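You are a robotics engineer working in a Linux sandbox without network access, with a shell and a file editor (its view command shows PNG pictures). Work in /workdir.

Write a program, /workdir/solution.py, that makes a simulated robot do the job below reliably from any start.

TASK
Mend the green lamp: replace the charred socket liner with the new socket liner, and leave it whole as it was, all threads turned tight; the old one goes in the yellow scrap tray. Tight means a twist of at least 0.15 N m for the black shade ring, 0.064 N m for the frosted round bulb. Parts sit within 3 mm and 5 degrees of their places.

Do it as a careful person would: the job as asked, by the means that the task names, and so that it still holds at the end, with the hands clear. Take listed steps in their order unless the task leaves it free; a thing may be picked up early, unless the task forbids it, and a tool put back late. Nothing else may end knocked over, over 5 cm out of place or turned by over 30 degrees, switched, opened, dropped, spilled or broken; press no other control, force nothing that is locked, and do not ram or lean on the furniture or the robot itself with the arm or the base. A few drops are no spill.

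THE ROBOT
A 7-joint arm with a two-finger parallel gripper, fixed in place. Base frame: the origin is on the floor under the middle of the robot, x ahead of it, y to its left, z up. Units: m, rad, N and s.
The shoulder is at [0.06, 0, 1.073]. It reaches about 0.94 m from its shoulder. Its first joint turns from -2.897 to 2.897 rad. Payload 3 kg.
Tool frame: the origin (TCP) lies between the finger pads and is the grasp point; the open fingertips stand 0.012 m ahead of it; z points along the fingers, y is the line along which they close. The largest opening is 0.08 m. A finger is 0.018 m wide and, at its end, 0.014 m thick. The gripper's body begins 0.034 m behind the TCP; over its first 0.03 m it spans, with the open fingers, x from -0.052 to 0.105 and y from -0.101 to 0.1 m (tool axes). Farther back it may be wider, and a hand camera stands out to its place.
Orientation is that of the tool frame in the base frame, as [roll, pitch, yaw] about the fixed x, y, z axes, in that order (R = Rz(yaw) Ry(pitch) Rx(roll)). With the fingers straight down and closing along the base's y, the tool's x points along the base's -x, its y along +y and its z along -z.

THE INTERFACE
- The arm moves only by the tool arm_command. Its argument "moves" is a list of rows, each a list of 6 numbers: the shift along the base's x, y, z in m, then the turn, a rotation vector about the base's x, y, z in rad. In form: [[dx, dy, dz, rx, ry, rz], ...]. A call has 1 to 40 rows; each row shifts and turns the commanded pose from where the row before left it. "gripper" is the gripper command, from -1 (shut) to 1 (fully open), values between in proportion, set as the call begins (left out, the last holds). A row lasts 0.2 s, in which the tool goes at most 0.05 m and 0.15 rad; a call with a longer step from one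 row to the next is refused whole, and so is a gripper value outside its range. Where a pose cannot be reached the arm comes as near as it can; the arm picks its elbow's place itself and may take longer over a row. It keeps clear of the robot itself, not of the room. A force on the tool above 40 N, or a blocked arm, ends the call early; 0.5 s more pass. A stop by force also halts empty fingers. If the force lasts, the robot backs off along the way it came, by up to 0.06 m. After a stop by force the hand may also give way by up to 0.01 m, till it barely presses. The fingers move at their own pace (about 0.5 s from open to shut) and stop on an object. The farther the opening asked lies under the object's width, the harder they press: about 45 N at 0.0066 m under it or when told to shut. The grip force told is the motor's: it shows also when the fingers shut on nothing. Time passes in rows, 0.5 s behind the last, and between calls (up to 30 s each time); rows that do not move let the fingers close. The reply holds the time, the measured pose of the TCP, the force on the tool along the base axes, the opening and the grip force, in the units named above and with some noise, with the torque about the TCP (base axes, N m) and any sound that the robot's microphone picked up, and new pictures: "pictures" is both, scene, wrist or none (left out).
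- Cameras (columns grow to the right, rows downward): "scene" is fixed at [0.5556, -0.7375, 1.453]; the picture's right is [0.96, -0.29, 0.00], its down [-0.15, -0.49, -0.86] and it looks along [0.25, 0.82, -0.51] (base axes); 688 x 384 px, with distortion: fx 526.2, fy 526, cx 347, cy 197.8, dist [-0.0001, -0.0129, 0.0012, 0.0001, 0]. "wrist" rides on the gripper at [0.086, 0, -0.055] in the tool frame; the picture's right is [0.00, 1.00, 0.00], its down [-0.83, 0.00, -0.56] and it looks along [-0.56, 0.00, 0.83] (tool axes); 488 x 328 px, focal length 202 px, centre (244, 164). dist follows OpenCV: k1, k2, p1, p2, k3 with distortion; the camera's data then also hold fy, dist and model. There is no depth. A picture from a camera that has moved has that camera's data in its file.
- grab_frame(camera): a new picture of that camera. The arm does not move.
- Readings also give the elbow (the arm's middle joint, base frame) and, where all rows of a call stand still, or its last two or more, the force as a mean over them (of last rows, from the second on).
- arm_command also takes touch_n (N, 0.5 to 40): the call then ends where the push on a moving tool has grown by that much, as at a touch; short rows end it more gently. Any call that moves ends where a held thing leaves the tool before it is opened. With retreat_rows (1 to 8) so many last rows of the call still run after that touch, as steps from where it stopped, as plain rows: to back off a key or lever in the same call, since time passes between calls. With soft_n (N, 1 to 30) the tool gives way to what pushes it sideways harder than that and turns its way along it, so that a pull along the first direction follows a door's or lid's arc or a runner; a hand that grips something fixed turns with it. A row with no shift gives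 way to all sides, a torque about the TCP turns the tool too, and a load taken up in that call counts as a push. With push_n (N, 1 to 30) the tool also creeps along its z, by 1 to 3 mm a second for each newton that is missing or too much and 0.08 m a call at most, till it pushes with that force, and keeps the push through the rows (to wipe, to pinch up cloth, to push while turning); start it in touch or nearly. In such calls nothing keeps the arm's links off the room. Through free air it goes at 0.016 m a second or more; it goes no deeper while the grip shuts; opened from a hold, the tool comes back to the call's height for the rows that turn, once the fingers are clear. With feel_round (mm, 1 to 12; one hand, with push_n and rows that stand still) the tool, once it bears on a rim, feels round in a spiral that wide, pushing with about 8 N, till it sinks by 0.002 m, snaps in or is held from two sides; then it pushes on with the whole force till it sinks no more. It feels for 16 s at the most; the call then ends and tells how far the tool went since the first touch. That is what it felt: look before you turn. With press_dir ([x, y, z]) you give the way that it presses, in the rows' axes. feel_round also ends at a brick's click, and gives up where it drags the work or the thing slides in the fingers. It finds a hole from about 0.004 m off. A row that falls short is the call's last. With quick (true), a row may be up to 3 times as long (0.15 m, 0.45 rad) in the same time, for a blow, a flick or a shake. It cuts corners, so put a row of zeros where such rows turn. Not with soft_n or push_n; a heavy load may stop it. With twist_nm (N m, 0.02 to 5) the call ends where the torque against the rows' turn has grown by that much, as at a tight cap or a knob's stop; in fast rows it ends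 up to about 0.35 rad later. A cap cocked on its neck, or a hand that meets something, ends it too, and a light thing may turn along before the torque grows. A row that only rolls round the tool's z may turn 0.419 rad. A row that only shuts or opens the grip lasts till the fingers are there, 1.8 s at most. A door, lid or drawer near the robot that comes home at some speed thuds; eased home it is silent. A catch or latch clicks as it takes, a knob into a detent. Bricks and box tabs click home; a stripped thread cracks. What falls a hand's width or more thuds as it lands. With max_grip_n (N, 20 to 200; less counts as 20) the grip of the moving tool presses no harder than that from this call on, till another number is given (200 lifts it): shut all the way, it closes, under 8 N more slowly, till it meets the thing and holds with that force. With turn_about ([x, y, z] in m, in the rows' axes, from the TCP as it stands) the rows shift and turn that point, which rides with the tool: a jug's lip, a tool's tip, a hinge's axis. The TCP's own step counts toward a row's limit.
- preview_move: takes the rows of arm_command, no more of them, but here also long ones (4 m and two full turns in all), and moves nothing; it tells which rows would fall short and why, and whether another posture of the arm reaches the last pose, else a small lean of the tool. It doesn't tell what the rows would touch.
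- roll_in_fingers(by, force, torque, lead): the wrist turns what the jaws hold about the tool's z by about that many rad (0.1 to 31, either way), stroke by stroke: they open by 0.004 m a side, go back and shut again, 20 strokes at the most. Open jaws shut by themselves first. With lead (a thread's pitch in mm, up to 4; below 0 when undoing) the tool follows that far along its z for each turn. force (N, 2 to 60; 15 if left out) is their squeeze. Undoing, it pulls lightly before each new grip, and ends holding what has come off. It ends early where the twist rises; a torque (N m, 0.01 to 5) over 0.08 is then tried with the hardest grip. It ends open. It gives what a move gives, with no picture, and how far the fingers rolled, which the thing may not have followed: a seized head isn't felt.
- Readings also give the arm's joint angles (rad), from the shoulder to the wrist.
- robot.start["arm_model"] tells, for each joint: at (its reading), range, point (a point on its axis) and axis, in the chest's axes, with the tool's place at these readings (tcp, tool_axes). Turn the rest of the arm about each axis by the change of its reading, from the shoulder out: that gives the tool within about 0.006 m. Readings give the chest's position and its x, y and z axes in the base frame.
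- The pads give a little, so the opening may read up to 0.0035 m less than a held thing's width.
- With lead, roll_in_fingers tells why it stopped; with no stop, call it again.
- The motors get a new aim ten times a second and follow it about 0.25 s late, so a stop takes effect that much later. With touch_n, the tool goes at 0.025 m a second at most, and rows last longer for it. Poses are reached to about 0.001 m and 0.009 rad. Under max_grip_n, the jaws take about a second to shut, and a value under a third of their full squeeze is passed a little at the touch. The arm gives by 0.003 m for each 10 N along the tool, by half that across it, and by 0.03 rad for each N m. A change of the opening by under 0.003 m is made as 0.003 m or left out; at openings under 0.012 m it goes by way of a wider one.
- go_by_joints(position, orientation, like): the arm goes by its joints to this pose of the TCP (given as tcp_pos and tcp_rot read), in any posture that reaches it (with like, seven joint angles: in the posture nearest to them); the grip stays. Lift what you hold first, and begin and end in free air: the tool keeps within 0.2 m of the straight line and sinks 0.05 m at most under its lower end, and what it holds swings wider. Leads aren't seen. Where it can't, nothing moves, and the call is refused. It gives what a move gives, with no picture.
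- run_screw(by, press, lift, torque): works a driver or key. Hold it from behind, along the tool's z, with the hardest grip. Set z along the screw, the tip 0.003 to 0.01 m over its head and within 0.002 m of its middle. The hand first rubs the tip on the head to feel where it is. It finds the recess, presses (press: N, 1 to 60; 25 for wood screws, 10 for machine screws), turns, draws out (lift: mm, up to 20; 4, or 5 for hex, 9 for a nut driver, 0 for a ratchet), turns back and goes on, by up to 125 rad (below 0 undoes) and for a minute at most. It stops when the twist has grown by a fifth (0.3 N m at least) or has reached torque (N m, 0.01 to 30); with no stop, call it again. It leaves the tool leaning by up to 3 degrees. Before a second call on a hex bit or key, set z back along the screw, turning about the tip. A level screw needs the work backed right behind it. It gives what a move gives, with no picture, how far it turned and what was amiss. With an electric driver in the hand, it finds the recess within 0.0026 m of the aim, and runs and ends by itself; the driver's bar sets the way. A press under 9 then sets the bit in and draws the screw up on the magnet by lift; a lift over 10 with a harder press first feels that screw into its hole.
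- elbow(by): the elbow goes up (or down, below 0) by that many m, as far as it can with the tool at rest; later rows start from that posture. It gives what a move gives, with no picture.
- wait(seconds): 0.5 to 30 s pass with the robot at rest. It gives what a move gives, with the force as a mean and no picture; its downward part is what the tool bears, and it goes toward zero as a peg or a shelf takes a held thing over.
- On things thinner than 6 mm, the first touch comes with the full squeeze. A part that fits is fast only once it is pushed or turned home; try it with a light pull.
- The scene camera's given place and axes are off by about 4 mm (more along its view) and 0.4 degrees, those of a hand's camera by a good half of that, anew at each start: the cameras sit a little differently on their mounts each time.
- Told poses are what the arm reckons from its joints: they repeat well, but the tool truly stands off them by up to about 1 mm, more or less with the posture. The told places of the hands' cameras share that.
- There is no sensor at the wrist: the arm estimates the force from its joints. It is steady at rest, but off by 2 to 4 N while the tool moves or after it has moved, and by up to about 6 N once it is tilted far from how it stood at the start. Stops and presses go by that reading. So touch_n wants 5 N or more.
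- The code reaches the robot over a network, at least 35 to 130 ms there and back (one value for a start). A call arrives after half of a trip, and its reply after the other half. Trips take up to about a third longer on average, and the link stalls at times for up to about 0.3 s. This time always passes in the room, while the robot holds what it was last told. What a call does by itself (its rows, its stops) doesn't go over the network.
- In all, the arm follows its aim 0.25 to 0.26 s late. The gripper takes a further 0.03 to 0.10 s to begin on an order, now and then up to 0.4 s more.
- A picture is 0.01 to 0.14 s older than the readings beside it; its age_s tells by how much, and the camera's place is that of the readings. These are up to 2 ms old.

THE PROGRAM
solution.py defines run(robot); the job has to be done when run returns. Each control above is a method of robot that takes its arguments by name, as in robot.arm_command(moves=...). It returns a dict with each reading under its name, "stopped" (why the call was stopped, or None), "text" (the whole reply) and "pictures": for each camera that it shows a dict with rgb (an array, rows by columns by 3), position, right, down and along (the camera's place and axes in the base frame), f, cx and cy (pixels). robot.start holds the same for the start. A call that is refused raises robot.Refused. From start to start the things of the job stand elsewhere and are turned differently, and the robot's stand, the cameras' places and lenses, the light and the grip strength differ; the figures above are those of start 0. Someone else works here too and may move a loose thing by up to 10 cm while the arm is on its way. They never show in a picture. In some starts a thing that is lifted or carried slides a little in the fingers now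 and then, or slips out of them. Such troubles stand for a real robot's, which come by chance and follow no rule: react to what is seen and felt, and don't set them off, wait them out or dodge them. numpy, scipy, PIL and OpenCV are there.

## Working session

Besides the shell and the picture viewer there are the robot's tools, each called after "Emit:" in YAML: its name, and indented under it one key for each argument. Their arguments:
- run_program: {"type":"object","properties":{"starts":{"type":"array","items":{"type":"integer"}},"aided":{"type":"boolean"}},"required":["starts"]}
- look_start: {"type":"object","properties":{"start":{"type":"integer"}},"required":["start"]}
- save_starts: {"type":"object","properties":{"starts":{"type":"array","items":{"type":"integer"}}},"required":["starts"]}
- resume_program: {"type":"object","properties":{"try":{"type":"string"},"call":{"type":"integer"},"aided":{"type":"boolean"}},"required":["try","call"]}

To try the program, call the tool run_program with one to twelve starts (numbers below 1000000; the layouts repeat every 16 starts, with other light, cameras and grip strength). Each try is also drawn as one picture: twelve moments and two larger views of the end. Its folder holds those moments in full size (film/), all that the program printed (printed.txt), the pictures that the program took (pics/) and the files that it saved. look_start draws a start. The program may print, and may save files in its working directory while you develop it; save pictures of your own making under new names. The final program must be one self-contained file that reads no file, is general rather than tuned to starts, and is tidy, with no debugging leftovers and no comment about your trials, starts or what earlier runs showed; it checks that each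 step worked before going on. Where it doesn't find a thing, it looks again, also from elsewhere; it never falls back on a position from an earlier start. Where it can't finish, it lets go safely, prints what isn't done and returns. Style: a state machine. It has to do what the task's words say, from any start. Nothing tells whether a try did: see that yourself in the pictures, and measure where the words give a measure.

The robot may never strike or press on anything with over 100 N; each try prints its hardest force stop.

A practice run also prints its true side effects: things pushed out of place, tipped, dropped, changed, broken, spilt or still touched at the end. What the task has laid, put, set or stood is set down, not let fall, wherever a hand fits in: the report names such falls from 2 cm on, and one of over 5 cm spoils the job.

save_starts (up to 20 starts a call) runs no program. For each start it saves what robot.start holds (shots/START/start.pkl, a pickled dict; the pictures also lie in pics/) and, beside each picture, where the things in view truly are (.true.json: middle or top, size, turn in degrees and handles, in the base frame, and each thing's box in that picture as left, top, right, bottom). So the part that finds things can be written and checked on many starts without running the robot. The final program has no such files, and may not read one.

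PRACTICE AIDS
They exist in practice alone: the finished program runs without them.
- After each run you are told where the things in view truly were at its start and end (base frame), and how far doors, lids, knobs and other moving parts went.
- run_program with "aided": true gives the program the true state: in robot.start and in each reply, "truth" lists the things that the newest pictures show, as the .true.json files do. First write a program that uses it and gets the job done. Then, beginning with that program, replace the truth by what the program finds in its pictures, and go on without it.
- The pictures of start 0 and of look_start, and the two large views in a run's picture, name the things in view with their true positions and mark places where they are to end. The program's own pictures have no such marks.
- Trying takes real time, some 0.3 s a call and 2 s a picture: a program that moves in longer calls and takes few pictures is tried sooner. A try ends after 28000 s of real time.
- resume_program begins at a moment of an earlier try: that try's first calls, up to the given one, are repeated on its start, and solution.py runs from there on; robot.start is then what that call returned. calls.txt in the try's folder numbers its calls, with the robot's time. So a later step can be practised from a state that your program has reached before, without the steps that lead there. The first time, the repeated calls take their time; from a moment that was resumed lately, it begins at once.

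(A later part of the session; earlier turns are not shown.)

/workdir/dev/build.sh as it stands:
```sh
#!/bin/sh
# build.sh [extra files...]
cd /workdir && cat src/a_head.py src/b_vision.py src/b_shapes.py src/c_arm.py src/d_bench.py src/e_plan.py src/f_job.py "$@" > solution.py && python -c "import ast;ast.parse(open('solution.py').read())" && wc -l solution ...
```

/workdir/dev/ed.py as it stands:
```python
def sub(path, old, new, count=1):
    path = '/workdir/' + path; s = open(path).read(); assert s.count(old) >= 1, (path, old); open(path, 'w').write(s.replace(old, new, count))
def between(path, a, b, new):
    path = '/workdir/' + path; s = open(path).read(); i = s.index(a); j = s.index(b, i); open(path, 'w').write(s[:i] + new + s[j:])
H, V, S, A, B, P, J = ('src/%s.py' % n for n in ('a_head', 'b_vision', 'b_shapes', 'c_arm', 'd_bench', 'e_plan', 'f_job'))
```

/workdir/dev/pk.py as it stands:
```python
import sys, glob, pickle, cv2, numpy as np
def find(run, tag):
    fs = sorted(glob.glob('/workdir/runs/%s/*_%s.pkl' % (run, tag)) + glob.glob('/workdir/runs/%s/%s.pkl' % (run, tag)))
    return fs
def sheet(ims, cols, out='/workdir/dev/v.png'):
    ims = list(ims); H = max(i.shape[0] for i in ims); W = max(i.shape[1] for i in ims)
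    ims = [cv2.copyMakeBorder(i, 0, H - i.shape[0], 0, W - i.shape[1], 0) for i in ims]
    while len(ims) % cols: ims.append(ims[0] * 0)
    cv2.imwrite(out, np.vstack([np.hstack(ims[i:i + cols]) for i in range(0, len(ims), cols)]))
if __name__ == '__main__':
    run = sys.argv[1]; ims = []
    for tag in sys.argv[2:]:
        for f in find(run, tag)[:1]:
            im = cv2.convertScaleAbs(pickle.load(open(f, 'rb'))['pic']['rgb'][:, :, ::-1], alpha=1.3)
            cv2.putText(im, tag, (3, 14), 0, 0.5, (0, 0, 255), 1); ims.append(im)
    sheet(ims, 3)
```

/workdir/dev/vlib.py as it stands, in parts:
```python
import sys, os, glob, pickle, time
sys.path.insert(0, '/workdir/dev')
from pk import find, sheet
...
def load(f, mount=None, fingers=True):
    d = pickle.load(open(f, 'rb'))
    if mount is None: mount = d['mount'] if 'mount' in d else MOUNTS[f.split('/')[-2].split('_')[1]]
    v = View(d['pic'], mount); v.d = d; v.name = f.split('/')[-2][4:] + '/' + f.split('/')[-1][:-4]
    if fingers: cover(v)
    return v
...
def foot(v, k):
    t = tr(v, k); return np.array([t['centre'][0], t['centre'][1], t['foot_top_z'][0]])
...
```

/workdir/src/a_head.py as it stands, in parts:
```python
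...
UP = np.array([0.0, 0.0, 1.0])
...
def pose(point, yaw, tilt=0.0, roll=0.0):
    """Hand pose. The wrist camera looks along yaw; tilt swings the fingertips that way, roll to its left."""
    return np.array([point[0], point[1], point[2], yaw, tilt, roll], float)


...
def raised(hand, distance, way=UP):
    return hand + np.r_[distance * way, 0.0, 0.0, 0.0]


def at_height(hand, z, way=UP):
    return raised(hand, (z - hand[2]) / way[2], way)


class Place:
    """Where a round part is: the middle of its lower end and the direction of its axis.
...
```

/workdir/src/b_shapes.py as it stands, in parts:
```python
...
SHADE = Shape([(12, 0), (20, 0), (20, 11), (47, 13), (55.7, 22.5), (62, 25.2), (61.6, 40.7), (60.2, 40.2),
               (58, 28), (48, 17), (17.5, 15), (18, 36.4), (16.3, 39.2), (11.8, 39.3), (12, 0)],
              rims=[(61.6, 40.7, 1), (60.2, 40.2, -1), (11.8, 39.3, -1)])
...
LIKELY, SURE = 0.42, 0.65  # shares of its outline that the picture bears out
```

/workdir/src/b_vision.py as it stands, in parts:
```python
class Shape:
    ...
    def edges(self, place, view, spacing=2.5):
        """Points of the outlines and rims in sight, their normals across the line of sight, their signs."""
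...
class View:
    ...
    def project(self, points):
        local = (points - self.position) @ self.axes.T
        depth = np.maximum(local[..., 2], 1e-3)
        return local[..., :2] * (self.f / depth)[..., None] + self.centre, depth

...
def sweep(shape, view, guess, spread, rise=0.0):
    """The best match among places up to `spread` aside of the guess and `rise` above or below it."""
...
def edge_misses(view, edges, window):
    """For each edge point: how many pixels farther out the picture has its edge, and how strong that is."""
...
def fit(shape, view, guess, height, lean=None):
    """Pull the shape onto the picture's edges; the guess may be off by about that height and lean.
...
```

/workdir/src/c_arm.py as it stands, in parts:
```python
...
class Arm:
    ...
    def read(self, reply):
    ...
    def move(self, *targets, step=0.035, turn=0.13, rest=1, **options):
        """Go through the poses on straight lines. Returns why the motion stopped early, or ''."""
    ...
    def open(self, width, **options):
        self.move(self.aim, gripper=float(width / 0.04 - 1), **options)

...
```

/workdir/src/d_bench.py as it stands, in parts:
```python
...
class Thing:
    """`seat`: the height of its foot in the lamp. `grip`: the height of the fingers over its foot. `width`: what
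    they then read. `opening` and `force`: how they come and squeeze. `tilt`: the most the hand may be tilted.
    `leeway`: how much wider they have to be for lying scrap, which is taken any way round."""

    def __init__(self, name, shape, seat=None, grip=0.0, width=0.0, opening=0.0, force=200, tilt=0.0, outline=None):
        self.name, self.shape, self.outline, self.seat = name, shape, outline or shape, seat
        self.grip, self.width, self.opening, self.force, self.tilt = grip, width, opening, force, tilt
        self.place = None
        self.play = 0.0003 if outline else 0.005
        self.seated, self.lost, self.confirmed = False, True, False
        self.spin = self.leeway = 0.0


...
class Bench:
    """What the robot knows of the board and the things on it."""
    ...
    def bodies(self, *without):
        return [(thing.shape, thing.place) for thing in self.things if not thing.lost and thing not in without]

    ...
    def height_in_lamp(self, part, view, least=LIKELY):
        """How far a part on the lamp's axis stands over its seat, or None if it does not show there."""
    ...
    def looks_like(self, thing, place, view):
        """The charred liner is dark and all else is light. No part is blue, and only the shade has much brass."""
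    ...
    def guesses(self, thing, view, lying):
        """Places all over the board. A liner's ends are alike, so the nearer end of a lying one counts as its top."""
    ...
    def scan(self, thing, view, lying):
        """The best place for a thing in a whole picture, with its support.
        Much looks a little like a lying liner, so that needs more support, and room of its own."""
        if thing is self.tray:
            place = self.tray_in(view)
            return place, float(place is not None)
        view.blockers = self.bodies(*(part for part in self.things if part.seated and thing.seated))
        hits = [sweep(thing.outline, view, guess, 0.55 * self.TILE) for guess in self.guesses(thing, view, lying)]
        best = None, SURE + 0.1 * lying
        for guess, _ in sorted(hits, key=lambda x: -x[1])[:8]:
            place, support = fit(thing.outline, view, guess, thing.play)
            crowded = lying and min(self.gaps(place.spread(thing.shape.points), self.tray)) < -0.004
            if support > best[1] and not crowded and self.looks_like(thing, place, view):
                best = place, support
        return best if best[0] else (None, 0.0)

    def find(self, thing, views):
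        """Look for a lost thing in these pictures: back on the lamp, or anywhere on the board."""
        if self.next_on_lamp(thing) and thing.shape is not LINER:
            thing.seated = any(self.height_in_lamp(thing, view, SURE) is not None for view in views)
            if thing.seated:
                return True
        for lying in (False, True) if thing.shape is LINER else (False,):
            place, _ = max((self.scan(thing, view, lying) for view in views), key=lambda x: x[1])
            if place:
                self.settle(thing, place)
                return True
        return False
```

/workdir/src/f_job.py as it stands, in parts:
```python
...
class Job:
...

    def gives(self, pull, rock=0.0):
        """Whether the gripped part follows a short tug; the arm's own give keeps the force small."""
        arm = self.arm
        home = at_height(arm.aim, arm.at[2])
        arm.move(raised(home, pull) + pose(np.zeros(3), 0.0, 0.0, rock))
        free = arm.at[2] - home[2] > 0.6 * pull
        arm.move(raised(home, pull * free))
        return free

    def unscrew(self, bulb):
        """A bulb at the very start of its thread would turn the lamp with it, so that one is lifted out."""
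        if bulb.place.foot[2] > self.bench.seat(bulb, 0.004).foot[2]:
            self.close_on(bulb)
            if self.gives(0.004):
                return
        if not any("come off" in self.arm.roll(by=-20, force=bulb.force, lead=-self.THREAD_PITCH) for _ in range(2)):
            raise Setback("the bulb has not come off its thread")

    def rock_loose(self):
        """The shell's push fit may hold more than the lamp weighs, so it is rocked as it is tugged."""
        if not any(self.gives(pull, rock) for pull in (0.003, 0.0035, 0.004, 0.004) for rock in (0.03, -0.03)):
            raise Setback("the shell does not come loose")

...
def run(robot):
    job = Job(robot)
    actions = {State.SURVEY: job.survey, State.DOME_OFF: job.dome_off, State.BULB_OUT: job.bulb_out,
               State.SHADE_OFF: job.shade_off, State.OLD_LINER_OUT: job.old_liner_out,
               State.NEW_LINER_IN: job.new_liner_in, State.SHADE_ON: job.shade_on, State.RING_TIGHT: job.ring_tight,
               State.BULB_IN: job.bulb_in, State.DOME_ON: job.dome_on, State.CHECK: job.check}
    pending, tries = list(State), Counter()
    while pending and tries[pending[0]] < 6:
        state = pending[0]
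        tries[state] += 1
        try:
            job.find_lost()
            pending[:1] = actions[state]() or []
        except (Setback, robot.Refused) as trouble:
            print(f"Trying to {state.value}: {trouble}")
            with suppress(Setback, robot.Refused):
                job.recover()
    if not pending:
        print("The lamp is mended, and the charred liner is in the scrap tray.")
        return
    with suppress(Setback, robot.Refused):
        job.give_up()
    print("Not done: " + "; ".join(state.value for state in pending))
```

Emit:
resume_program:
  try: "101_start80"
  call: 99
  aided: true

```text
start 80: the program ran to its end; ended at 463 s after 241 calls; force stops 0; side effects: lp ring is still touched; picture: runs/110_start80/film.png
truly, at the start (base frame, m): new socket liner middle [0.552, 0.433, 0.768], turned 11.0 degrees; green enamel shade middle [0.636, 0.297, 0.831], turned -45.0 degrees; opal lamp dome middle [0.636, 0.297, 0.886], turned -45.0 degrees; yellow scrap tray top [0.783, 0.136, 0.755], turned 45.0 degrees
truly, at the end (base frame, m): new socket liner middle [0.553, 0.434, 0.768], turned 11.0 degrees; green enamel shade middle [0.637, 0.297, 0.831], turned -42.0 degrees; opal lamp dome middle [0.436, 0.474, 0.798], turned -45.0 degrees; brass socket shell middle [0.637, 0.297, 0.825], turned -42.0 degrees; black shade ring middle [0.637, 0.297, 0.827], turned -42.0 degrees; frosted round bulb middle [0.7, 0.198, 0.789], turned -65.0 degrees; charred socket liner middle [0.637, 0.298, 0.822], turned -42.0 degrees; yellow scrap tray top [0.784, 0.136, 0.755], turned 45.0 degrees; green lamp base middle [0.637, 0.297, 0.795], turned -41.0 degrees; lamp repair board middle [0.683, 0.357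, 0.754], turned -45.0 degrees; brown lamp plug middle [0.781, 0.283, 0.758], turned 45.0 degrees; brown lamp cord middle [0.826, 0.267, 0.754]; yellow scrap tray middle [0.784, 0.136, 0.762], turned -45.0 degrees
z 0.8348 w 0.0488 pull 7 rock 0.05 7.1/-0P | [0.636, 0.297, 0.795] 0
z 0.8338 w 0.0492 pull 7 rock 0.05 6.9/-3P | [0.636, 0.297, 0.795] 0
z 0.8338 w 0.0492 pull 7 rock 0.05 6.8/-3P | [0.636, 0.298, 0.795] 0
z 0.8342 w 0.0478 pull 7 rock 0.05 7.1/-2P | [0.636, 0.298, 0.795] 0
z 0.8338 w 0.0492 pull 6 rock 0.04 5.6/-2P | [0.636, 0.298, 0.795] 0
z 0.8339 w 0.0484 pull 6 rock 0.04 4.9/-4P | [0.636, 0.297, 0.795] 0
z 0.8333 w 0.0492 pull 6 rock 0.04 5.3/-2P | [0.637, 0.297, 0.795] 0
z 0.8340 w 0.0492 pull 6 rock 0.04 4.9/-2P | [0.637, 0.297, 0.795] 0
z 0.8335 w 0.0484 pull 6 rock 0.07 4.6/-2P | [0.637, 0.297, 0.795] 0
z 0.8332 w 0.0492 pull 6 rock 0.07 4.4/-2P | [0.637, 0.297, 0.795] 0
z 0.8331 w 0.0492 pull 6 rock 0.07 1.0/-6p | [0.637, 0.297, 0.795] 0
z 0.8346 w 0.0478 pull 6 rock 0.07 5.5/-1P | [0.637, 0.297, 0.795] 0
z 0.8340 w 0.0490 pull 7 rock 0.08 6.4/-4P | [0.637, 0.297, 0.795] 0
z 0.8335 w 0.0488 pull 7 rock 0.08 6.9/-2P | [0.637, 0.297, 0.795] 0
z 0.8340 w 0.0492 pull 7 rock 0.08 6.9/-2P | [0.637, 0.298, 0.795] 0
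z 0.8338 w 0.0490 pull 7 rock 0.08 7.4/-3P | [0.637, 0.297, 0.795] 0
```

```bash
cd /workdir; cat > dev/e41.py <<'EOF'
from ed import *
between(J, '    def gives(self, pull, rock=0.0):', '    def unscrew(', '''    def gives(self, pull, rock=0.0):
        """Whether the gripped part follows a short tug, without the lamp's weight on it. If not, the hand goes back."""
        arm = self.arm
        home, unloaded = at_height(arm.aim, arm.at[2]), arm.force[2]
        arm.move(raised(home, pull) + pose(np.zeros(3), 0.0, 0.0, rock))
        free = arm.at[2] - home[2] > 0.6 * pull and unloaded - arm.force[2] < 9
        arm.move(raised(home, pull * free), step=0.004)
        return free

''')
sub(J, '''        if not any(self.gives(pull, rock) for pull in (0.003, 0.0035, 0.004, 0.004) for rock in (0.03, -0.03)):
''', '''        tugs = [(0.003, 0.03), (0.0055, -0.05)] + 2 * [(0.007, 0.06), (0.007, -0.06)]
        if not any(self.gives(pull, rock) for pull, rock in tugs):
''')
sub(B, '''            thing.seated = any(self.height_in_lamp(thing, view, SURE) is not None for view in views)
''', '''            least = LIKELY if thing is self.shade else SURE
            thing.seated = any(self.height_in_lamp(thing, view, least) is not None for view in views)
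''')
EOF
cd dev && python e41.py && cd .. && cat dev/v27.py | head -40; cat src/e_plan.py
```

```text
from vlib import *
import json
runs = sorted(glob.glob('/workdir/runs/089_*') + glob.glob('/workdir/runs/048_*'))[int(sys.argv[1])::2]
rows = []
for run in runs:
    fs = sorted(glob.glob(run + '/[0-9]*.pkl')); last = pickle.load(open(fs[9], 'rb'))
    views = [load(f, last['mount']) for f in fs if 'survey' in f]
    B = Bench(Place(last['beliefs']['lamp'][0] + 0.087 * UP), views)
    for f in fs[8:]:
        v = load(f); bel = v.d['beliefs']
        for part in (B.dome, B.bulb, B.shade):
            for t in B.things:
                ft, ax, t.seated, t.lost = bel[t.name]; t.place = Place(ft, ax)
            if v.d['held'] or any(t.lost for t in B.things): continue
            on = apart(part.place.foot, B.base.place.foot) < 0.01
            part.seated = False
            if not B.next_on_lamp(part): continue
            part.lost = True
            share = B.in_sight(part, B.seat(part), v)[1]
            place, sup = B.match(part, v, B.seat(part, 0.004), 0.0, 0.012)
            p2, sup2 = B.match(part, v, B.seat(part), 0.012, height=0.002)
            rows.append((part.name, bool(on), share, sup, apart(place.foot, B.base.place.foot), sup2, v.name))
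pickle.dump(rows, open('/tmp/r%s.pkl' % sys.argv[1], 'wb'))


# ---------------------------------------------------------------- where the hand goes

HOVER = 0.055


class Planner:
    """Chooses places and hand poses that are within reach and leave room to the things round about."""

    YAWS = np.linspace(-np.pi, np.pi, 48, endpoint=False)

    def __init__(self, arm, bench):
        self.arm, self.bench = arm, bench

    def option(self, part, opening, pivot, aim, lean, way=UP):
        """The cost and the pose that bring `pivot` (tool frame) to the aim, leant outward if the reach needs it."""
        off = self.arm.bearing(aim) - aim[3]
        for angle in np.arange(0, lean + 0.01, 0.02):
            hand = aim + pose(np.zeros(3), 0.0, angle * np.cos(off), angle * np.sin(off))
            hand[:3] -= frame(hand) @ pivot
            slack = min(self.arm.slack(hand), self.arm.slack(raised(hand, HOVER, way)))
            if slack > 0.001:
                points = carried(hand_points(opening), hand)
                points = np.vstack([points + back * way for back in (0, 0.02, 0.04)])
                gaps = np.array(self.bench.gaps(points, part) + self.bench.wall_gaps(points))
                if gaps.min() < 0:
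                    break
                crowding = (np.maximum(0.015 - gaps, 0) ** 2).sum() / 0.005 ** 2
                turn = abs(aim[3] - self.arm.aim[3])
                turning = 0.05 * (abs(off) + turn) + 0.5 * (turn > 0.05 and apart(hand, self.arm.aim) < 0.02)
                steep = max(abs(aim[4]) - 0.7, 0)
                return crowding + turning + 3 * (angle + steep) + 20 * max(0.01 - slack, 0), hand
        return np.inf, None

    def options(self, part, opening, pivot, aims, lean, way=UP):
        options = [self.option(part, opening, pivot, aim, lean, way) for aim in aims]
        return [(cost, hand) for cost, hand in options if hand is not None]

    def releases(self, part, grip, target, lean):
        """Ways to stand the gripped part upright on the target.
        Scrap that was lying is laid in the tray, with the fingers opening along its length."""
        top, pivot, point, yaws = grip.axis, grip.foot, target.foot, self.YAWS
        if part.leeway:
            top = unit(np.cross(grip.axis, np.cross(grip.axis, UP)))
            pivot, point = grip.along(LINER.height / 2), target.along(LINER.radius)
            yaws = yaws[np.abs(np.sin(yaws - self.bench.tray_yaw)) < 0.5]
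        x, y, z = FINGERS_DOWN @ top
        tilt, roll = (angle * (abs(angle) > 0.025) for angle in (np.arctan2(x, np.hypot(y, z)), np.arctan2(y, z)))
        yaws = self.arm.usable_yaws(point, yaws) if abs(roll) < 0.5 and abs(tilt) < 1.3 else []
        return self.options(part, part.opening, pivot, [pose(point, yaw, tilt, roll) for yaw in yaws], lean)

    def release(self, part, target, lean):
        options = self.releases(part, self.bench.grip, target, lean)
        if not options:
            raise Setback(f"there is no way to set the {part.name} down")
        return min(options, key=lambda x: x[0] + 0.5 * abs(wrap(part.spin + x[1][3])))[1]

    def holds(self, part, place):
        """Where and with which headings of the hand a part can be gripped, the least awkward first."""
        along = np.arctan2(place.axis[1], place.axis[0])
        if part.leeway:
            return sorted(((2 * abs(np.sin(2 * turn)) + abs(np.sin(turn)), place.along(LINER.height / 2) + 0.007 * UP,
                            [along + turn]) for turn in self.YAWS[::2]), key=lambda x: x[0])
        shifts = (0.0, 0.008, -0.009) if part.shape is LINER and not part.seated else (0.0,)
        higher = 0.004 if place.lying else 0.0 if place.upright else 0.002
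        return [(6 * (shift != 0), place.along(part.grip + shift) + higher * UP, yaws)
                for shift in shifts for yaws in ([[along], [along + np.pi]] if place.lying else [self.YAWS])]

    def grip(self, part, target, lean, most_tilt):
        """The pose to grip a part in, such that it can be set on the target afterwards."""
        place, best = Place(part.place.foot) if part.place.upright else part.place, (np.inf, None)
        way, slant = place.open_side, 0.26 if place.lying else 0.04
        most_tilt = 0.7 if place.lying else most_tilt if place.upright else 0.3
        tilts = sorted(np.arange(-most_tilt, most_tilt + 0.01, 0.1), key=abs)
        for (awkward, point, yaws), tilt in product(self.holds(part, place), tilts):
            awkward += abs(tilt) + 0.3 * (tilt < -0.01)
            if awkward >= best[0]:
                continue
            aims = [pose(point, *attitude(way, yaw, tilt)) for yaw in self.arm.usable_yaws(point, yaws)]
            grips = self.options(part, part.opening + part.leeway, np.zeros(3), aims, slant, way)
            releases = self.releases(part, place.seen_from(aims[0]), target, lean) if grips else []
            for (cost, hand), (more, end) in product(grips, releases):
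                total = awkward + cost + more + 0.5 * abs(wrap(part.spin + end[3] - hand[3]))
                best = min(best, (total, hand), key=lambda x: x[0])
        if best[1] is None:
            raise NoGrip(f"there is no way to grip the {part.name}")
        return best[1]

    def spots(self, part, footing):
        """Bare places for a part on the side of the lamp away from the tray, with their costs."""
        bench, board, radius = self.bench, self.bench.board, part.shape.radius
        spots = board.grid(0.01)
        spots = spots[((spots - bench.base.place.foot) @ bench.tray_side() < -radius)
                      & (board.inside_by(spots) > footing) & (board.local(spots)[:, 1] < board.half[1] - 0.085)]
        tilt = np.arccos(-bench.grip.axis[2].clip(-1, 1)) if bench.held is part else 0.8 * part.tilt
        upright, tilted = (np.array([self.arm.slack(pose(spot + part.grip * UP, self.arm.bearing(spot), angle))
                                     for spot in spots]) for angle in (0.0, tilt))
        to_lamp = apart(spots, bench.base.place.foot) - radius - SHADE.radius
        to_liner = apart(spots, bench.new.place.foot) - radius - LINER.radius
        costs = (pinch(to_lamp, 0.025) + pinch(to_liner, 0.045) + 2 * to_lamp + 10 * np.maximum(0.01 - upright, 0)
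                 + 20 * overlap(spots, bench.base.place.foot, bench.new.place.foot, radius + LINER.radius))
        usable = (tilted > 0.005) & (apart(spots[:, None], bench.clutter).min(axis=1, initial=1) > radius + 0.004)
        return spots[usable], costs[usable]

    def parking(self, part):
        """Where to park the dome or the shade. The dome's place leaves room for the shade, and a free way to it."""
        dome, shade, lamp = self.bench.dome, self.bench.shade, self.bench.base.place.foot
        domes, dome_costs = self.spots(dome, 0.04) if part is dome else (dome.place.foot[None], np.zeros(1))
        shades, shade_costs = self.spots(shade, 0.028)
        between = apart(domes[:, None], shades) - DOME.radius - SHADE.radius
        costs = (dome_costs[:, None] + shade_costs + pinch(between, 0.025)
                 + 30 * overlap(domes[:, None], lamp, shades, DOME.radius + SHADE.radius)
                 + 20 * overlap(self.bench.new.place.foot, lamp, shades, LINER.radius + SHADE.radius))
        if not np.isfinite(costs).any():
            raise Setback(f"there is no room to park the {part.name}")
        for_dome, for_shade = np.unravel_index(np.argmin(costs), costs.shape)
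        return Place(domes[for_dome] if part is dome else shades[for_shade])

    def way(self, target, opening):
        """Up, across and down to the target, no higher than the things in between ask."""
        start, bench = self.arm.aim, self.bench
        load = hand_points(opening)
        if bench.held:
            load = np.vstack([load, bench.grip.spread(bench.held.shape.points)])
        count = int(apart(start, target) / 0.01 + abs(start[3] - target[3]) / 0.15) + 2
        for z in max(start[2], target[2]) + np.arange(0, 0.2, 0.01):
            straight = np.linspace(at_height(start, z), at_height(target, z), count)
            across = np.array([self.arm.within_reach(hand) for hand in straight])
            if all(min(bench.gaps(carried(load, hand), bench.held)) > 0.018 for hand in across):
                break
        bends = apart(across, straight) > 0.001
        bends[[0, -1]] = z > np.array([start[2], target[2]]) + 0.002
        return [*across[bends], target]


def pinch(gap, wanted):
    """The cost of a gap that is narrower than wanted."""
    return np.where(gap > 0.008, (np.maximum(wanted - gap, 0) / 0.01) ** 2, np.inf)


def overlap(points, start, end, reach):
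    """By how much something that is carried from start to end would pass over things at these points."""
    line = (end - start) * FLAT
    share = ((points - start) * line).sum(axis=-1, keepdims=True) / (line ** 2).sum(axis=-1, keepdims=True)
    return np.maximum(reach - apart(points, start + share.clip(0, 1) * line), 0)
```

```bash
cd /workdir; python - <<'EOF'
import pickle, numpy as np
rows = pickle.load(open('/tmp/r0.pkl','rb')) + pickle.load(open('/tmp/r1.pkl','rb'))
for n in ('dome','bulb','shade'):
    for on in (True, False):
        s = np.array([r[3] for r in rows if r[0]==n and r[1]==on and r[2]>=0.45 and r[4]<=0.004])
        if len(s): print(n, on, len(s), np.round(np.percentile(s,[0,5,25,50,75,95,100]),2))
EOF
cat src/b_vision.py
```

```text
dome True 40 [0.9  0.92 0.94 0.96 0.98 0.99 0.99]
dome False 39 [0.15 0.18 0.24 0.26 0.28 0.32 0.34]
bulb True 39 [0.77 0.81 0.86 0.89 0.93 0.96 0.97]
bulb False 58 [0.18 0.2  0.23 0.25 0.28 0.33 0.37]
shade True 92 [0.55 0.64 0.89 0.92 0.93 0.94 0.95]
shade False 21 [0.06 0.07 0.09 0.11 0.14 0.15 0.17]


class Shape:
    """A body of revolution. `section` runs outward, up and inward again as (radius, height).
    `rims` are circles that show as edges: (radius, height, 1 if brighter inside or -1 if outside)."""

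    AROUND = np.linspace(0, 2 * np.pi, 121)
    CELL = 0.00025
    MARGIN = 0.03

    def __init__(self, section, rims=()):
        self.section = np.array(section, float) / 1000
        self.rims = np.array(rims, float).reshape(-1, 3) / [1000, 1000, 1]
        self.radius, self.height = self.section.max(axis=0)
        skin = []
        for a, b in zip(self.section[:-1], self.section[1:]):
            normal = unit([b[1] - a[1], a[0] - b[0]])
            skin += [np.r_[point, normal] for point in np.linspace(a, b, int(np.linalg.norm(b - a) / 0.0015) + 2)]
        skin = np.array(skin)
        self.surface = np.concatenate([self.spun(skin[:, :2]), self.spun(skin[:, 2:])], -1)
        self.points = self.surface[::5, ::6, :3].reshape(-1, 3)
        size = (np.array([self.height + 2 * self.MARGIN, self.radius + self.MARGIN]) / self.CELL).astype(int)
        solid = np.zeros(size, np.uint8)
        cv2.fillPoly(solid, [np.round((self.section + [0, self.MARGIN]) / self.CELL).astype(np.int32)], 1)
        self.field = self.CELL * (cv2.distanceTransform(1 - solid, cv2.DIST_L2, 5)
                                  - cv2.distanceTransform(solid, cv2.DIST_L2, 5))

    def spun(self, profile):
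        r, z = profile[:, :1], profile[:, 1:2]
        return np.stack([r * np.cos(self.AROUND), r * np.sin(self.AROUND), z + 0 * self.AROUND], -1)

    def distance(self, points):
        """From the body to points in its own frame; below 0 inside."""
        column = np.minimum(np.hypot(points[..., 0], points[..., 1]) / self.CELL + 0.5, self.field.shape[1] - 1)
        row = np.clip((points[..., 2] + self.MARGIN) / self.CELL + 0.5, 0, self.field.shape[0] - 1)
        return self.field[row.astype(int), column.astype(int)]

    def hides(self, place, points, eye):
        """Which of the points lie behind this body, seen from the eye."""
        points, bound = place.local(points), np.hypot(self.radius, self.height / 2)
        rays = unit(place.local(eye) - points)
        to_middle = UP * self.height / 2 - points
        nearest = (to_middle * rays).sum(axis=1)
        hidden = (to_middle ** 2).sum(axis=1) - nearest ** 2 < bound ** 2
        steps = np.maximum(nearest[hidden, None] + np.arange(-bound, bound, 0.001), 0.0015)
        probes = points[hidden, None] + rays[hidden, None] * steps[..., None]
        hidden[hidden] = (self.distance(probes) < -1.2 * self.CELL).any(axis=1)
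        return hidden

    def edges(self, place, view, spacing=2.5):
        """Points of the outlines and rims in sight, their normals across the line of sight, their signs."""
        eye = place.local(view.position)
        ring = self.spun(self.rims).reshape(-1, 3)
        outward = unit(np.cross(np.cross(UP, ring), eye - ring)) * np.sign(eye[2] - ring[:, 2:])
        found = [np.c_[ring, outward, np.repeat(self.rims[:, 2], len(self.AROUND))]]
        facing = ((eye - self.surface[..., :3]) * self.surface[..., 3:]).sum(-1)
        for a, b in ((np.s_[:-1], np.s_[1:]), (np.s_[:, :-1], np.s_[:, 1:])):
            flips = facing[a] * facing[b] < 0
            share = (facing[a][flips] / (facing[a][flips] - facing[b][flips]))[:, None]
            found.append(np.c_[self.surface[a][flips] * (1 - share) + self.surface[b][flips] * share, 0 * share])
        found = np.vstack(found)
        points = place.spread(found[:, :3])
        pixels = view.project(points)[0]
        keep = np.flatnonzero(view.sees(pixels))
        keep = keep[~self.hides(place, points[keep], view.position)]
        keep = keep[np.unique((pixels[keep] / spacing).astype(int) @ [4096, 1], return_index=True)[1]]
        for shape, where in view.blockers:
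            keep = keep[~shape.hides(where, points[keep], view.position)]
        return points[keep], unit(found[keep, 3:6]) @ place.axes, found[keep, 6]


# ---------------------------------------------------------------- pictures

class View:
    """A picture with its camera, and what is known to stand in the way in it."""

    def __init__(self, picture, mount=np.zeros(6)):
        self.f = picture["f"]
        self.centre = np.array([picture["cx"], picture["cy"]]) - 0.5
        self.told = np.array(picture["position"]), unit([picture[k] for k in ("right", "down", "along")])
        self.remount(mount)
        self.rgb = cv2.GaussianBlur(picture["rgb"].astype(np.float32), (0, 0), 0.6)
        self.soft = cv2.GaussianBlur(self.rgb, (0, 0), 1.0)
        self.slopes = [cv2.Sobel(self.soft, cv2.CV_32F, dx, 1 - dx) / 8 for dx in (1, 0)]
        self.clear = np.zeros(self.rgb.shape[:2], np.uint8)
        self.clear[3:-12, 3:-3] = 1
        self.blockers = []

    def remount(self, mount):
        """Correct the told camera by a shift and a turn in its own axes."""
        position, axes = self.told
        self.position = position + mount[:3] @ axes
        self.axes = Rotation.from_rotvec(mount[3:]).as_matrix().T @ axes

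    def blank(self, mask, points):
        """Clear the mask within the outline of these points."""
        cv2.fillConvexPoly(mask, cv2.convexHull(self.project(points)[0].clip(-9999, 9999).astype(np.int32)), 0)

    def project(self, points):
        local = (points - self.position) @ self.axes.T
        depth = np.maximum(local[..., 2], 1e-3)
        return local[..., :2] * (self.f / depth)[..., None] + self.centre, depth

    def ray(self, pixel):
        return unit(np.r_[(np.asarray(pixel) - self.centre) / self.f, 1.0] @ self.axes)

    def on_level(self, pixel, z):
        ray = self.ray(pixel)
        return self.position + ray * (z - self.position[2]) / ray[2]

    @staticmethod
    def pick(image, pixels):
        grid = np.clip(pixels, -9, 2000).astype(np.float32).reshape(-1, pixels.shape[-2], 2)
        return cv2.remap(image, grid, None, cv2.INTER_LINEAR).reshape(pixels.shape[:-1] + image.shape[2:])

    def sees(self, pixels):
        return self.pick(self.clear, pixels) > 0

    def shows(self, mask, points):
        """Whether the picture's mask is set where these points lie."""
        return self.pick(mask.astype(np.uint8) * self.clear, self.project(points)[0]) > 0

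    def colour(self, points):
        return np.median(self.pick(self.rgb, self.project(points)[0]), axis=0)

    def blueness(self, against=0):
        """Blue against red (0) or green (1), counted from that of the bluest things in sight."""
        ratio = np.log((self.soft[..., 2] + 6) / (self.soft[..., against] + 6))
        return ratio - np.clip(np.percentile(ratio, 99), 0.2 - 0.2 * against, 0.7)

    def blue(self):
        return (self.blueness() > -0.28) & (self.blueness(1) > -0.22)

    def yellow(self):
        return self.blueness(1) < -0.9

    def pale(self):
        """What stands before the board, is brighter than it and has no strong colour."""
        blue, brightness = self.blue(), self.soft.sum(axis=-1)
        mask = np.zeros_like(self.clear)
        if blue.any():
            cv2.fillConvexPoly(mask, cv2.convexHull(largest_patch(blue)), 1)
            mask &= ~blue & ~self.yellow() & (brightness > np.median(brightness[blue]))
        return mask


def largest_patch(mask):
    """The outline of the largest patch in a mask, or None."""
    patches = cv2.findContours(mask.astype(np.uint8), cv2.RETR_EXTERNAL, cv2.CHAIN_APPROX_NONE)[0]
    return max(patches, key=cv2.contourArea) if patches else None


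def sweep(shape, view, guess, spread, rise=0.0):
    """The best match among places up to `spread` aside of the guess and `rise` above or below it."""
    points, normals, signs = shape.edges(guess, view, spacing=3.5)
    if len(points) < 8:
        return guess, 0.0
    step = max(1.5 * np.linalg.norm(guess.along(shape.height / 2) - view.position) / view.f, spread / 20)
    levels = step * np.arange(-int(rise / step), int(rise / step) + 1)
    shifts = np.vstack([square_grid(z * UP, spread, step).reshape(-1, 3) for z in levels])
    across = unit(normals @ view.axes[:2].T)
    scores = []
    for some in np.array_split(shifts, len(shifts) // 2000 + 1):
        gx, gy = (view.pick(slope, view.project(points + some[:, None])[0]) for slope in view.slopes)
        change = gx * across[:, :1] + gy * across[:, 1:]
        askew = np.linalg.norm(gx * across[:, 1:] - gy * across[:, :1], axis=-1)
        strength = np.linalg.norm(change, axis=-1) * (change.sum(-1) * signs <= 0)
        scores.append((np.maximum(strength - 1.5 * askew, 0) / (strength + 4)).sum(axis=1) / (len(points) + 4))
    scores = np.concatenate(scores)
    return Place(guess.foot + shifts[np.argmax(scores)], guess.axis), scores.max()


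def edge_misses(view, edges, window):
    """For each edge point: how many pixels farther out the picture has its edge, and how strong that is."""
    points, normals, signs = edges
    across = unit(normals @ view.axes[:2].T)
    offsets = np.arange(-window - 1, window + 1.25, 0.5)
    line = view.project(points)[0][:, None] + across[:, None] * offsets[:, None]
    beside = across[:, None, ::-1] * [1, -1]
    colours = sum(view.pick(view.rgb, line + k * beside) for k in (-1, 0, 1)) / 3
    change = colours[:, 2:] - colours[:, :-2]
    strength = np.linalg.norm(change, axis=-1) * (change.sum(-1) * signs[:, None] <= 0)
    before, here, after = strength[:, :-2], strength[:, 1:-1], strength[:, 2:]
    peaks = np.where((here >= before) & (here > after), here, 0)
    best = np.argmax(np.sqrt(peaks) * np.exp(-0.5 * (offsets[2:-2] / window) ** 2), axis=1)
    before, here, after, peak = (x[np.arange(len(best)), best] for x in (before, here, after, peaks))
    return offsets[2:-2][best] + 0.25 * (after - before) / np.maximum(2 * here - before - after, 1e-3), peak


def fit(shape, view, guess, height, lean=None):
    """Pull the shape onto the picture's edges; the guess may be off by about that height and lean.
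    Returns the place and the share of the shape's edges that the picture bears out."""
    lean = lean or (0.01 if guess.upright else 0.1)
    loose = np.array([0.01, 0.01, height, lean, lean, 0.3])
    place, support = guess, 0.0
    for window in (3.0, 3.0, 2.5, 2.0, 1.5, 1.5):
        points, normals, _ = edges = shape.edges(place, view)
        if len(points) < 10:
            return guess, 0.0
        misses, strength = edge_misses(view, edges, window)
        weights = strength ** 2 / (strength ** 2 + 5 ** 2)
        middle = place.along(shape.height / 2)
        scale = view.f / view.project(points)[1] / np.linalg.norm(normals @ view.axes[:2].T, axis=1)
        rows = np.c_[normals, np.cross(points - middle, normals)] * scale[:, None]
        off = np.r_[middle - guess.along(shape.height / 2), np.cross(guess.axis, place.axis)]
        change = np.zeros(6)
        for _ in range(4):
            weighted = rows.T * weights / (1 + ((misses - rows @ change) / (0.5 * window)) ** 2) ** 2
            change = np.linalg.solve(weighted @ rows + np.diag(loose ** -2), weighted @ misses - off / loose ** 2)
        support = np.mean(weights * (np.abs(misses - rows @ change) < 0.7))
        axis = Rotation.from_rotvec(change[3:]).apply(place.axis)
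        place = Place(middle + change[:3] - axis * shape.height / 2, axis)
    return place, support
```

```bash
cd /workdir; for d in runs/089_* runs/101_*; do echo -n "$d: "; awk '/^ *[0-9]+ [A-Z_]+ #/{st=$2} /match (shade|dome|bulb|new liner|charred liner|lamp) /{ for(i=1;i<=NF;i++) if($i ~ /^[01]\.[0-9][0-9]$/){ if($i<0.65) printf "%s:%s=%s ", substr(st,1,9), $3, $i; break}}' $d/log.txt | cut -c1-330; echo; done 2>/dev/null | grep -v '^$'
```

```text
runs/089_start59: SHADE_ON:dome=0.63 
runs/089_start64: NEW_LINER:shade=0.56 NEW_LINER:new=0.57 
runs/089_start65: 
runs/089_start66: 
runs/089_start67: NEW_LINER:new=0.39 DOME_ON:dome=0.00 
runs/089_start68: NEW_LINER:new=0.37 
runs/089_start69: CHECK:charred=0.57 
runs/089_start70: SHADE_ON:shade=0.00 SHADE_ON:shade=0.14 
runs/089_start71: 
runs/089_start72: 
runs/089_start75: SHADE_OFF:dome=0.64 
runs/089_start76: 
runs/101_start76: SHADE_ON:shade=0.17 BULB_IN:bulb=0.46 DOME_ON:dome=0.00 
runs/101_start79: SHADE_OFF:dome=0.64 SHADE_ON:shade=0.36 BULB_IN:bulb=0.36 DOME_ON:dome=0.00 
runs/101_start80: BULB_OUT:shade=0.62 BULB_OUT:shade=0.62 SHADE_OFF:shade=0.58 SHADE_OFF:shade=0.59 SHADE_OFF:shade=0.59 SHADE_OFF:shade=0.61 SHADE_OFF:shade=0.64 SHADE_OFF:shade=0.00 SHADE_OFF:shade=0.64 SHADE_OFF:shade=0.58 SHADE_OFF:shade=0.57 SHADE_OFF:shade=0.00 
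runs/101_start87: SHADE_ON:shade=0.21 BULB_IN:bulb=0.39 DOME_ON:dome=0.08 DOME_ON:dome=0.00 DOME_ON:dome=0.14 DOME_ON:dome=0.39 DOME_ON:dome=0.37 
```

```bash
cd /workdir; cat dev/vlib.py; cat > /tmp/v.py <<'EOF'
import sys; sys.path.insert(0, '/workdir/dev')
from vlib import *
ims = []
for f in ('28', '31'):
    v = load(glob.glob('/workdir/runs/101_start80/%s_*.pkl' % f)[0]); bel = v.d['beliefs']
    place, sup = fit(SHADE, v, sweep(SHADE, v, Place(bel['lamp'][0] + 0.054 * UP), 0.003, 0.003)[0], 0.003)
    e = SHADE.edges(place, v); m, s = edge_misses(v, e, 1.5); px = v.project(e[0])[0]
    c = px.mean(0).astype(int); K = 4; x0, y0 = max(c[0] - 65, 0), max(c[1] - 60, 0)
    im = cv2.resize(v.d['pic']['rgb'][y0:y0 + 120, x0:x0 + 130], None, fx=K, fy=K, interpolation=cv2.INTER_CUBIC)
    for p, mm, ss in zip(px, m, s): cv2.circle(im, tuple(((p - [x0, y0] + 0.5) * K).astype(int)), 1, (0, 255, 0) if abs(mm) < 0.7 and ss > 5 else (255, 0, 0), -1)
    ims.append(im); print(sup, np.median(s))
cv2.imwrite('/tmp/o.png', np.hstack(ims)[..., ::-1])
EOF
python /tmp/v.py
```

```text
import sys, os, glob, pickle, time
sys.path.insert(0, '/workdir/dev')
from pk import find, sheet
for f in ('a_head', 'b_vision', 'b_shapes', 'c_arm', 'd_bench', 'e_plan', 'f_job'):
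    if os.path.exists('/workdir/src/%s.py' % f): exec(compile(open('/workdir/src/%s.py' % f).read(), f, 'exec'))
np.set_printoptions(suppress=True, linewidth=170, precision=2)
MOUNTS = pickle.load(open('/workdir/dev/mounts.pkl', 'rb'))
RUNS = ['020_start1', '021_start0', '021_start2', '021_start3', '021_start5', '021_start8', '021_start12', '021_start4', '021_start15']
U = np.array([1, -1, 0]) / 2 ** .5; V = np.array([1, 1, 0]) / 2 ** .5
def cover(v):
    for side in (1, -1): v.blank(v.clear, carried((FINGER_OUTLINE + [0, v.d['w'] / 2, 0]) * [1, side, 1], v.d['at']))
def load(f, mount=None, fingers=True):
    d = pickle.load(open(f, 'rb'))
    if mount is None: mount = d['mount'] if 'mount' in d else MOUNTS[f.split('/')[-2].split('_')[1]]
    v = View(d['pic'], mount); v.d = d; v.name = f.split('/')[-2][4:] + '/' + f.split('/')[-1][:-4]
    if fingers: cover(v)
    return v
def tr(v, k): return [t for n, t in v.d['truth'].items() if k in n][0]
def foot(v, k):
    t = tr(v, k); return np.array([t['centre'][0], t['centre'][1], t['foot_top_z'][0]])
def draw(v, items, size=480, pad=12, gain=1.4):
    E = [s.edges(p, v, 3.5) for s, p in items]
    px = np.vstack([v.project(e[0])[0] for e in E if len(e[0])] or [np.array([[0, 0], [488, 328.]])])
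    lo, hi = px.min(0) - pad, px.max(0) + pad; k = size / (hi - lo).max()
    M = np.array([[k, 0, -lo[0] * k], [0, k, -lo[1] * k]])
    im = cv2.warpAffine(cv2.convertScaleAbs(v.d['pic']['rgb'][:, :, ::-1], alpha=gain), M, (size, int((hi - lo)[1] * k)), flags=cv2.INTER_CUBIC)
    for e in E:
        if not len(e[0]): continue
        m, s = edge_misses(v, e, 1.5)
        for p, mm, ss in zip(v.project(e[0])[0], m, s):
            cv2.circle(im, tuple(np.round((p - lo) * k * 16).astype(int).tolist()), 20, (0, 255, 0) if ss > 5 and abs(mm) < .8 else (0, 0, 255), -1, cv2.LINE_AA, 4)
    cv2.putText(im, v.name, (3, 14), 0, 0.45, (255, 255, 0), 1); return im
def uv(p, L): return np.array([(p - L) @ U, (p - L) @ V, p[2] - 0.751]) * 1000
KEYS = dict(base='base', dome='dome', bulb='bulb', shade='shell', old='charred', new='new')
def true_bench(run, cache={}):
    if run not in cache:
        views = [load(f) for f in find(run, 'over') + find(run, 'cal') + find(run, 'calt')]
        cache[run] = Place(foot(views[1], 'dome')), views
    B = Bench(*cache[run]); L = B.base.place.foot
    B.block.place = Place(L + 0.115 * U - 0.025 * V); B.tray.place = Place(L + 0.218 * U - 0.01 * V)
    return B
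def sync(B, v):
    for a, k in KEYS.items():
        try: getattr(B, a).place = Place(foot(v, k))
        except IndexError: pass
    try:
        s = tr(v, 'shade'); B.shade.place = Place([s['centre'][0], s['centre'][1], s['foot_top_z'][1] - 0.0407])
    except IndexError: pass
    B.base.place = Place(np.r_[B.base.place.foot[:2], 0.751])
    for t in B.things:
        if t.seat is not None and t.place: t.seated = apart(t.place.foot, B.base.place.foot) < 0.004 and abs(t.place.foot[2] - 0.751 - t.seat) < 0.004
HELD = dict(dome='dome', dome2='dome', bulb='bulb', bulb2='bulb', unit='shade', unit2='shade', old='old', new='new', tray='old')
def held_in(B, v):
    tag = v.d['tag']; a, _, b = tag.partition('_')
    if b in ('up', 'there', 'turned', 'low') or tag == 'tray_hover': return getattr(B, HELD[a])
0.59478027 37.044525
0.63131875 24.76125
```

View /tmp/o.png

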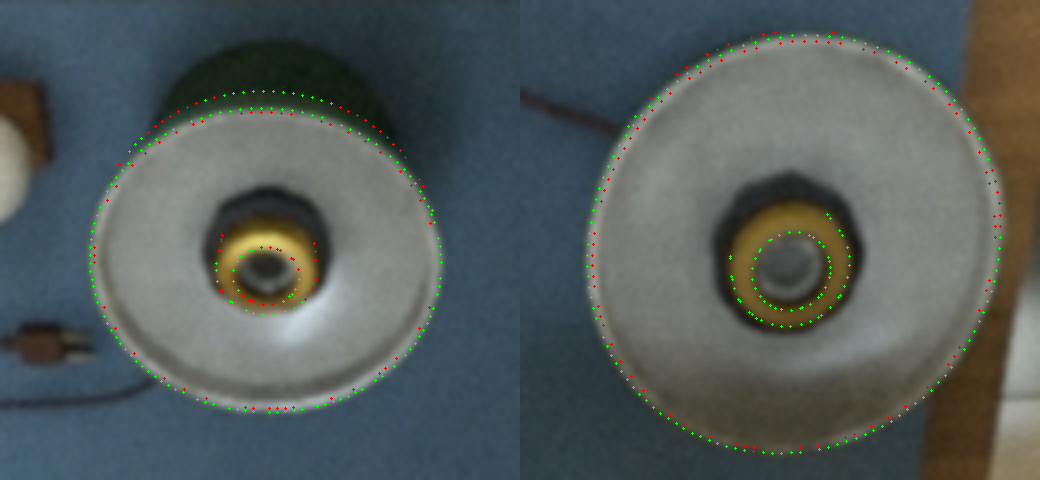

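```bash
cd /workdir; nproc; cat > dev/e42.py <<'EOF'
from ed import *
sub(B, '''            least = LIKELY if thing is self.shade else SURE
            thing.seated = any(self.height_in_lamp(thing, view, least) is not None for view in views)
''', '''            thing.seated = any(self.height_in_lamp(thing, view, thing.proof) is not None for view in views)
''')
sub(B, "best = None, SURE + 0.1 * lying", "best = None, thing.proof + 0.1 * lying")
sub(B, '''    `leeway`: how much wider they have to be for lying scrap, which is taken any way round."""
''', '''    `leeway`: how much wider they have to be for lying scrap, which is taken any way round.
    `proof`: the support that a search has to find; the shade's thin rim blurs from afar."""
''')
sub(B, '''        self.play = 0.0003 if outline else 0.005
''', '''        self.play = 0.0003 if outline else 0.005
        self.proof = 0.5 if shape is SHADE else SURE
''')
EOF
cd dev && python e42.py && cat > v30.py <<'EOF'
from vlib import *
from multiprocessing import Pool
def one(run):
    fs = sorted(glob.glob(run + '/[0-9]*.pkl')); last = pickle.load(open(fs[9], 'rb')); out = []
    views = [load(f, last['mount']) for f in fs if 'survey' in f]
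    B = Bench(Place(last['beliefs']['lamp'][0] + 0.087 * UP), views)
    for f in fs[8:]:
        v = load(f); bel = v.d['beliefs']
        if v.d['held'] or not any(k in f for k in ('liner', 'shade_o', 'check', 'ring')): continue
        for t in B.things:
            ft, ax, t.seated, t.lost = bel[t.name]; t.place = Place(ft, ax)
        s = B.shade; true = s.place.foot.copy(); on = s.seated
        if B.bulb.seated: B.bulb.seated = False; B.bulb.lost = True
        if B.dome.seated: continue
        s.seated = False; s.lost = True
        v.blockers = B.bodies()
        hits = [sweep(s.outline, v, g, 0.55 * B.TILE) for g in B.guesses(s, v, False)]
        for g, _ in sorted(hits, key=lambda x: -x[1])[:8]:
            p, sup = fit(s.outline, v, g, s.play)
            if sup > 0.38 and B.looks_like(s, p, v): out.append((v.name, on, round(sup, 2), np.round(np.linalg.norm(p.foot - true) * 1000), round(p.lean, 2)))
    return out
with Pool(2) as P: R = sum(P.map(one, sorted(glob.glob('/workdir/runs/089_*'))[:8] + ['/workdir/runs/101_start80', '/workdir/runs/101_start87']), [])
bad = [r for r in R if r[3] > 12]; good = [r for r in R if r[3] <= 12]
print(len(good), np.percentile([r[2] for r in good], [0, 5, 50]))
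for r in sorted(bad, key=lambda r: -r[2])[:25]: print(r)
EOF
time timeout 560 python v30.py
```

```text
2
real	9m20.013s
user	0m0.593s
sys	0m0.063s
```

```bash
cd /workdir/dev; pkill -f v30.py; python - <<'EOF'
s = open('v30.py').read()
s = s.replace("for f in fs[8:]:", "for f in fs[8 + len(run) % 2::3]:")
s = s[:s.index('with Pool')] + '''runs = (sorted(glob.glob('/workdir/runs/089_*'))[:8] + ['/workdir/runs/101_start80', '/workdir/runs/101_start87'])[int(sys.argv[1])::2]
for run in runs:
    t = time.time(); R = one(run)
    print(run[-11:], '%.0fs' % (time.time() - t), 'good', sorted({r[2] for r in R if r[3] <= 12})[:3], 'bad', sorted({r for r in R if r[3] > 12}, key=lambda r: -r[2])[:4], flush=True)
'''
open('v30.py', 'w').write(s)
EOF
export OMP_NUM_THREADS=1 OPENBLAS_NUM_THREADS=1; (timeout 520 python v30.py 0 > /tmp/a0 2>&1 &) ; timeout 520 python v30.py 1 > /tmp/a1 2>&1; sleep 20; sed 's/np.float64//g' /tmp/a0 /tmp/a1 | cut -c1-400
```

```text
089_start59 40s good [np.float32(0.93)] bad [('start59/34_ring_tight', True, np.float32(0.42), (66.0), (0.59)), ('start59/34_ring_tight', True, np.float32(0.41), (54.0), (0.8)), ('start59/34_ring_tight', True, np.float32(0.41), (66.0), (0.55)), ('start59/34_ring_tight', True, np.float32(0.41), (57.0), (0.8))]
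089_start65 64s good [np.float32(0.4), np.float32(0.44), np.float32(0.91)] bad [('start65/16_shade_off', True, np.float32(0.39), (43.0), (0.99))]
089_start67 58s good [np.float32(0.4), np.float32(0.68), np.float32(0.69)] bad [('start67/34_ring_tight', True, np.float32(0.39), (64.0), (0.72))]
089_start69 59s good [np.float32(0.42), np.float32(0.91), np.float32(0.92)] bad [('start69/31_shade_on', False, np.float32(0.39), (63.0), (0.55)), ('start69/31_shade_on', False, np.float32(0.39), (46.0), (0.97))]
101_start80 52s good [] bad [('start80/34_shade_off', False, np.float32(0.54), (132.0), (0.23)), ('start80/34_shade_off', False, np.float32(0.53), (132.0), (0.23)), ('start80/28_shade_off', False, np.float32(0.48), (110.0), (0.71)), ('start80/28_shade_off', False, np.float32(0.46), (119.0), (0.66))]
089_start64 66s good [np.float32(0.39), np.float32(0.41), np.float32(0.45)] bad []
089_start66 63s good [np.float32(0.49), np.float32(0.92), np.float32(0.93)] bad []
089_start68 60s good [np.float32(0.94)] bad [('start68/34_ring_tight', True, np.float32(0.43), (64.0), (0.55)), ('start68/34_ring_tight', True, np.float32(0.43), (57.0), (0.84)), ('start68/16_shade_off', True, np.float32(0.43), (48.0), (1.01)), ('start68/34_ring_tight', True, np.float32(0.41), (65.0), (0.72))]
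089_start70 81s good [np.float32(0.4), np.float32(0.41), np.float32(0.78)] bad [('start70/34_shade_on', False, np.float32(0.4), (44.0), (1.02)), ('start70/16_shade_off', True, np.float32(0.39), (64.0), (0.49))]
101_start87 75s good [np.float32(0.44), np.float32(0.47), np.float32(0.48)] bad [('start87/40_shade_on', False, np.float32(0.9), (73.0), (0.0)), ('start87/40_shade_on', False, np.float32(0.89), (73.0), (0.0)), ('start87/46_ring_tight', True, np.float32(0.45), (66.0), (0.76)), ('start87/46_ring_tight', True, np.float32(0.43), (51.0), (0.78))]
```

```bash
cd /workdir; sed -i 's/while pending and tries\[pending\[0\]\] < 6:/while pending and tries[pending[0]] < 8:/' src/f_job.py; cat > dev/faults.json <<'EOF'
{"drops": {"shade_off": [["drop", 0.03, 0.05]], "bulb_out": [["drop", 0.03, 0.05]], "shade_on": [["drop", 0.03, 0.05]], "dome_on": [["drop", 0.03, 0.05]]},
 "moved": ["shade_on:shade", "dome_on:dome", "new_liner_in:new liner", "old_liner_out:scrap tray", "bulb_in:bulb", "bulb_out:bulb block", "ring_tight:shade"]}
EOF
sh dev/build.sh dev/hook.py dev/fault.py
```

```text
1477 solution.py
```

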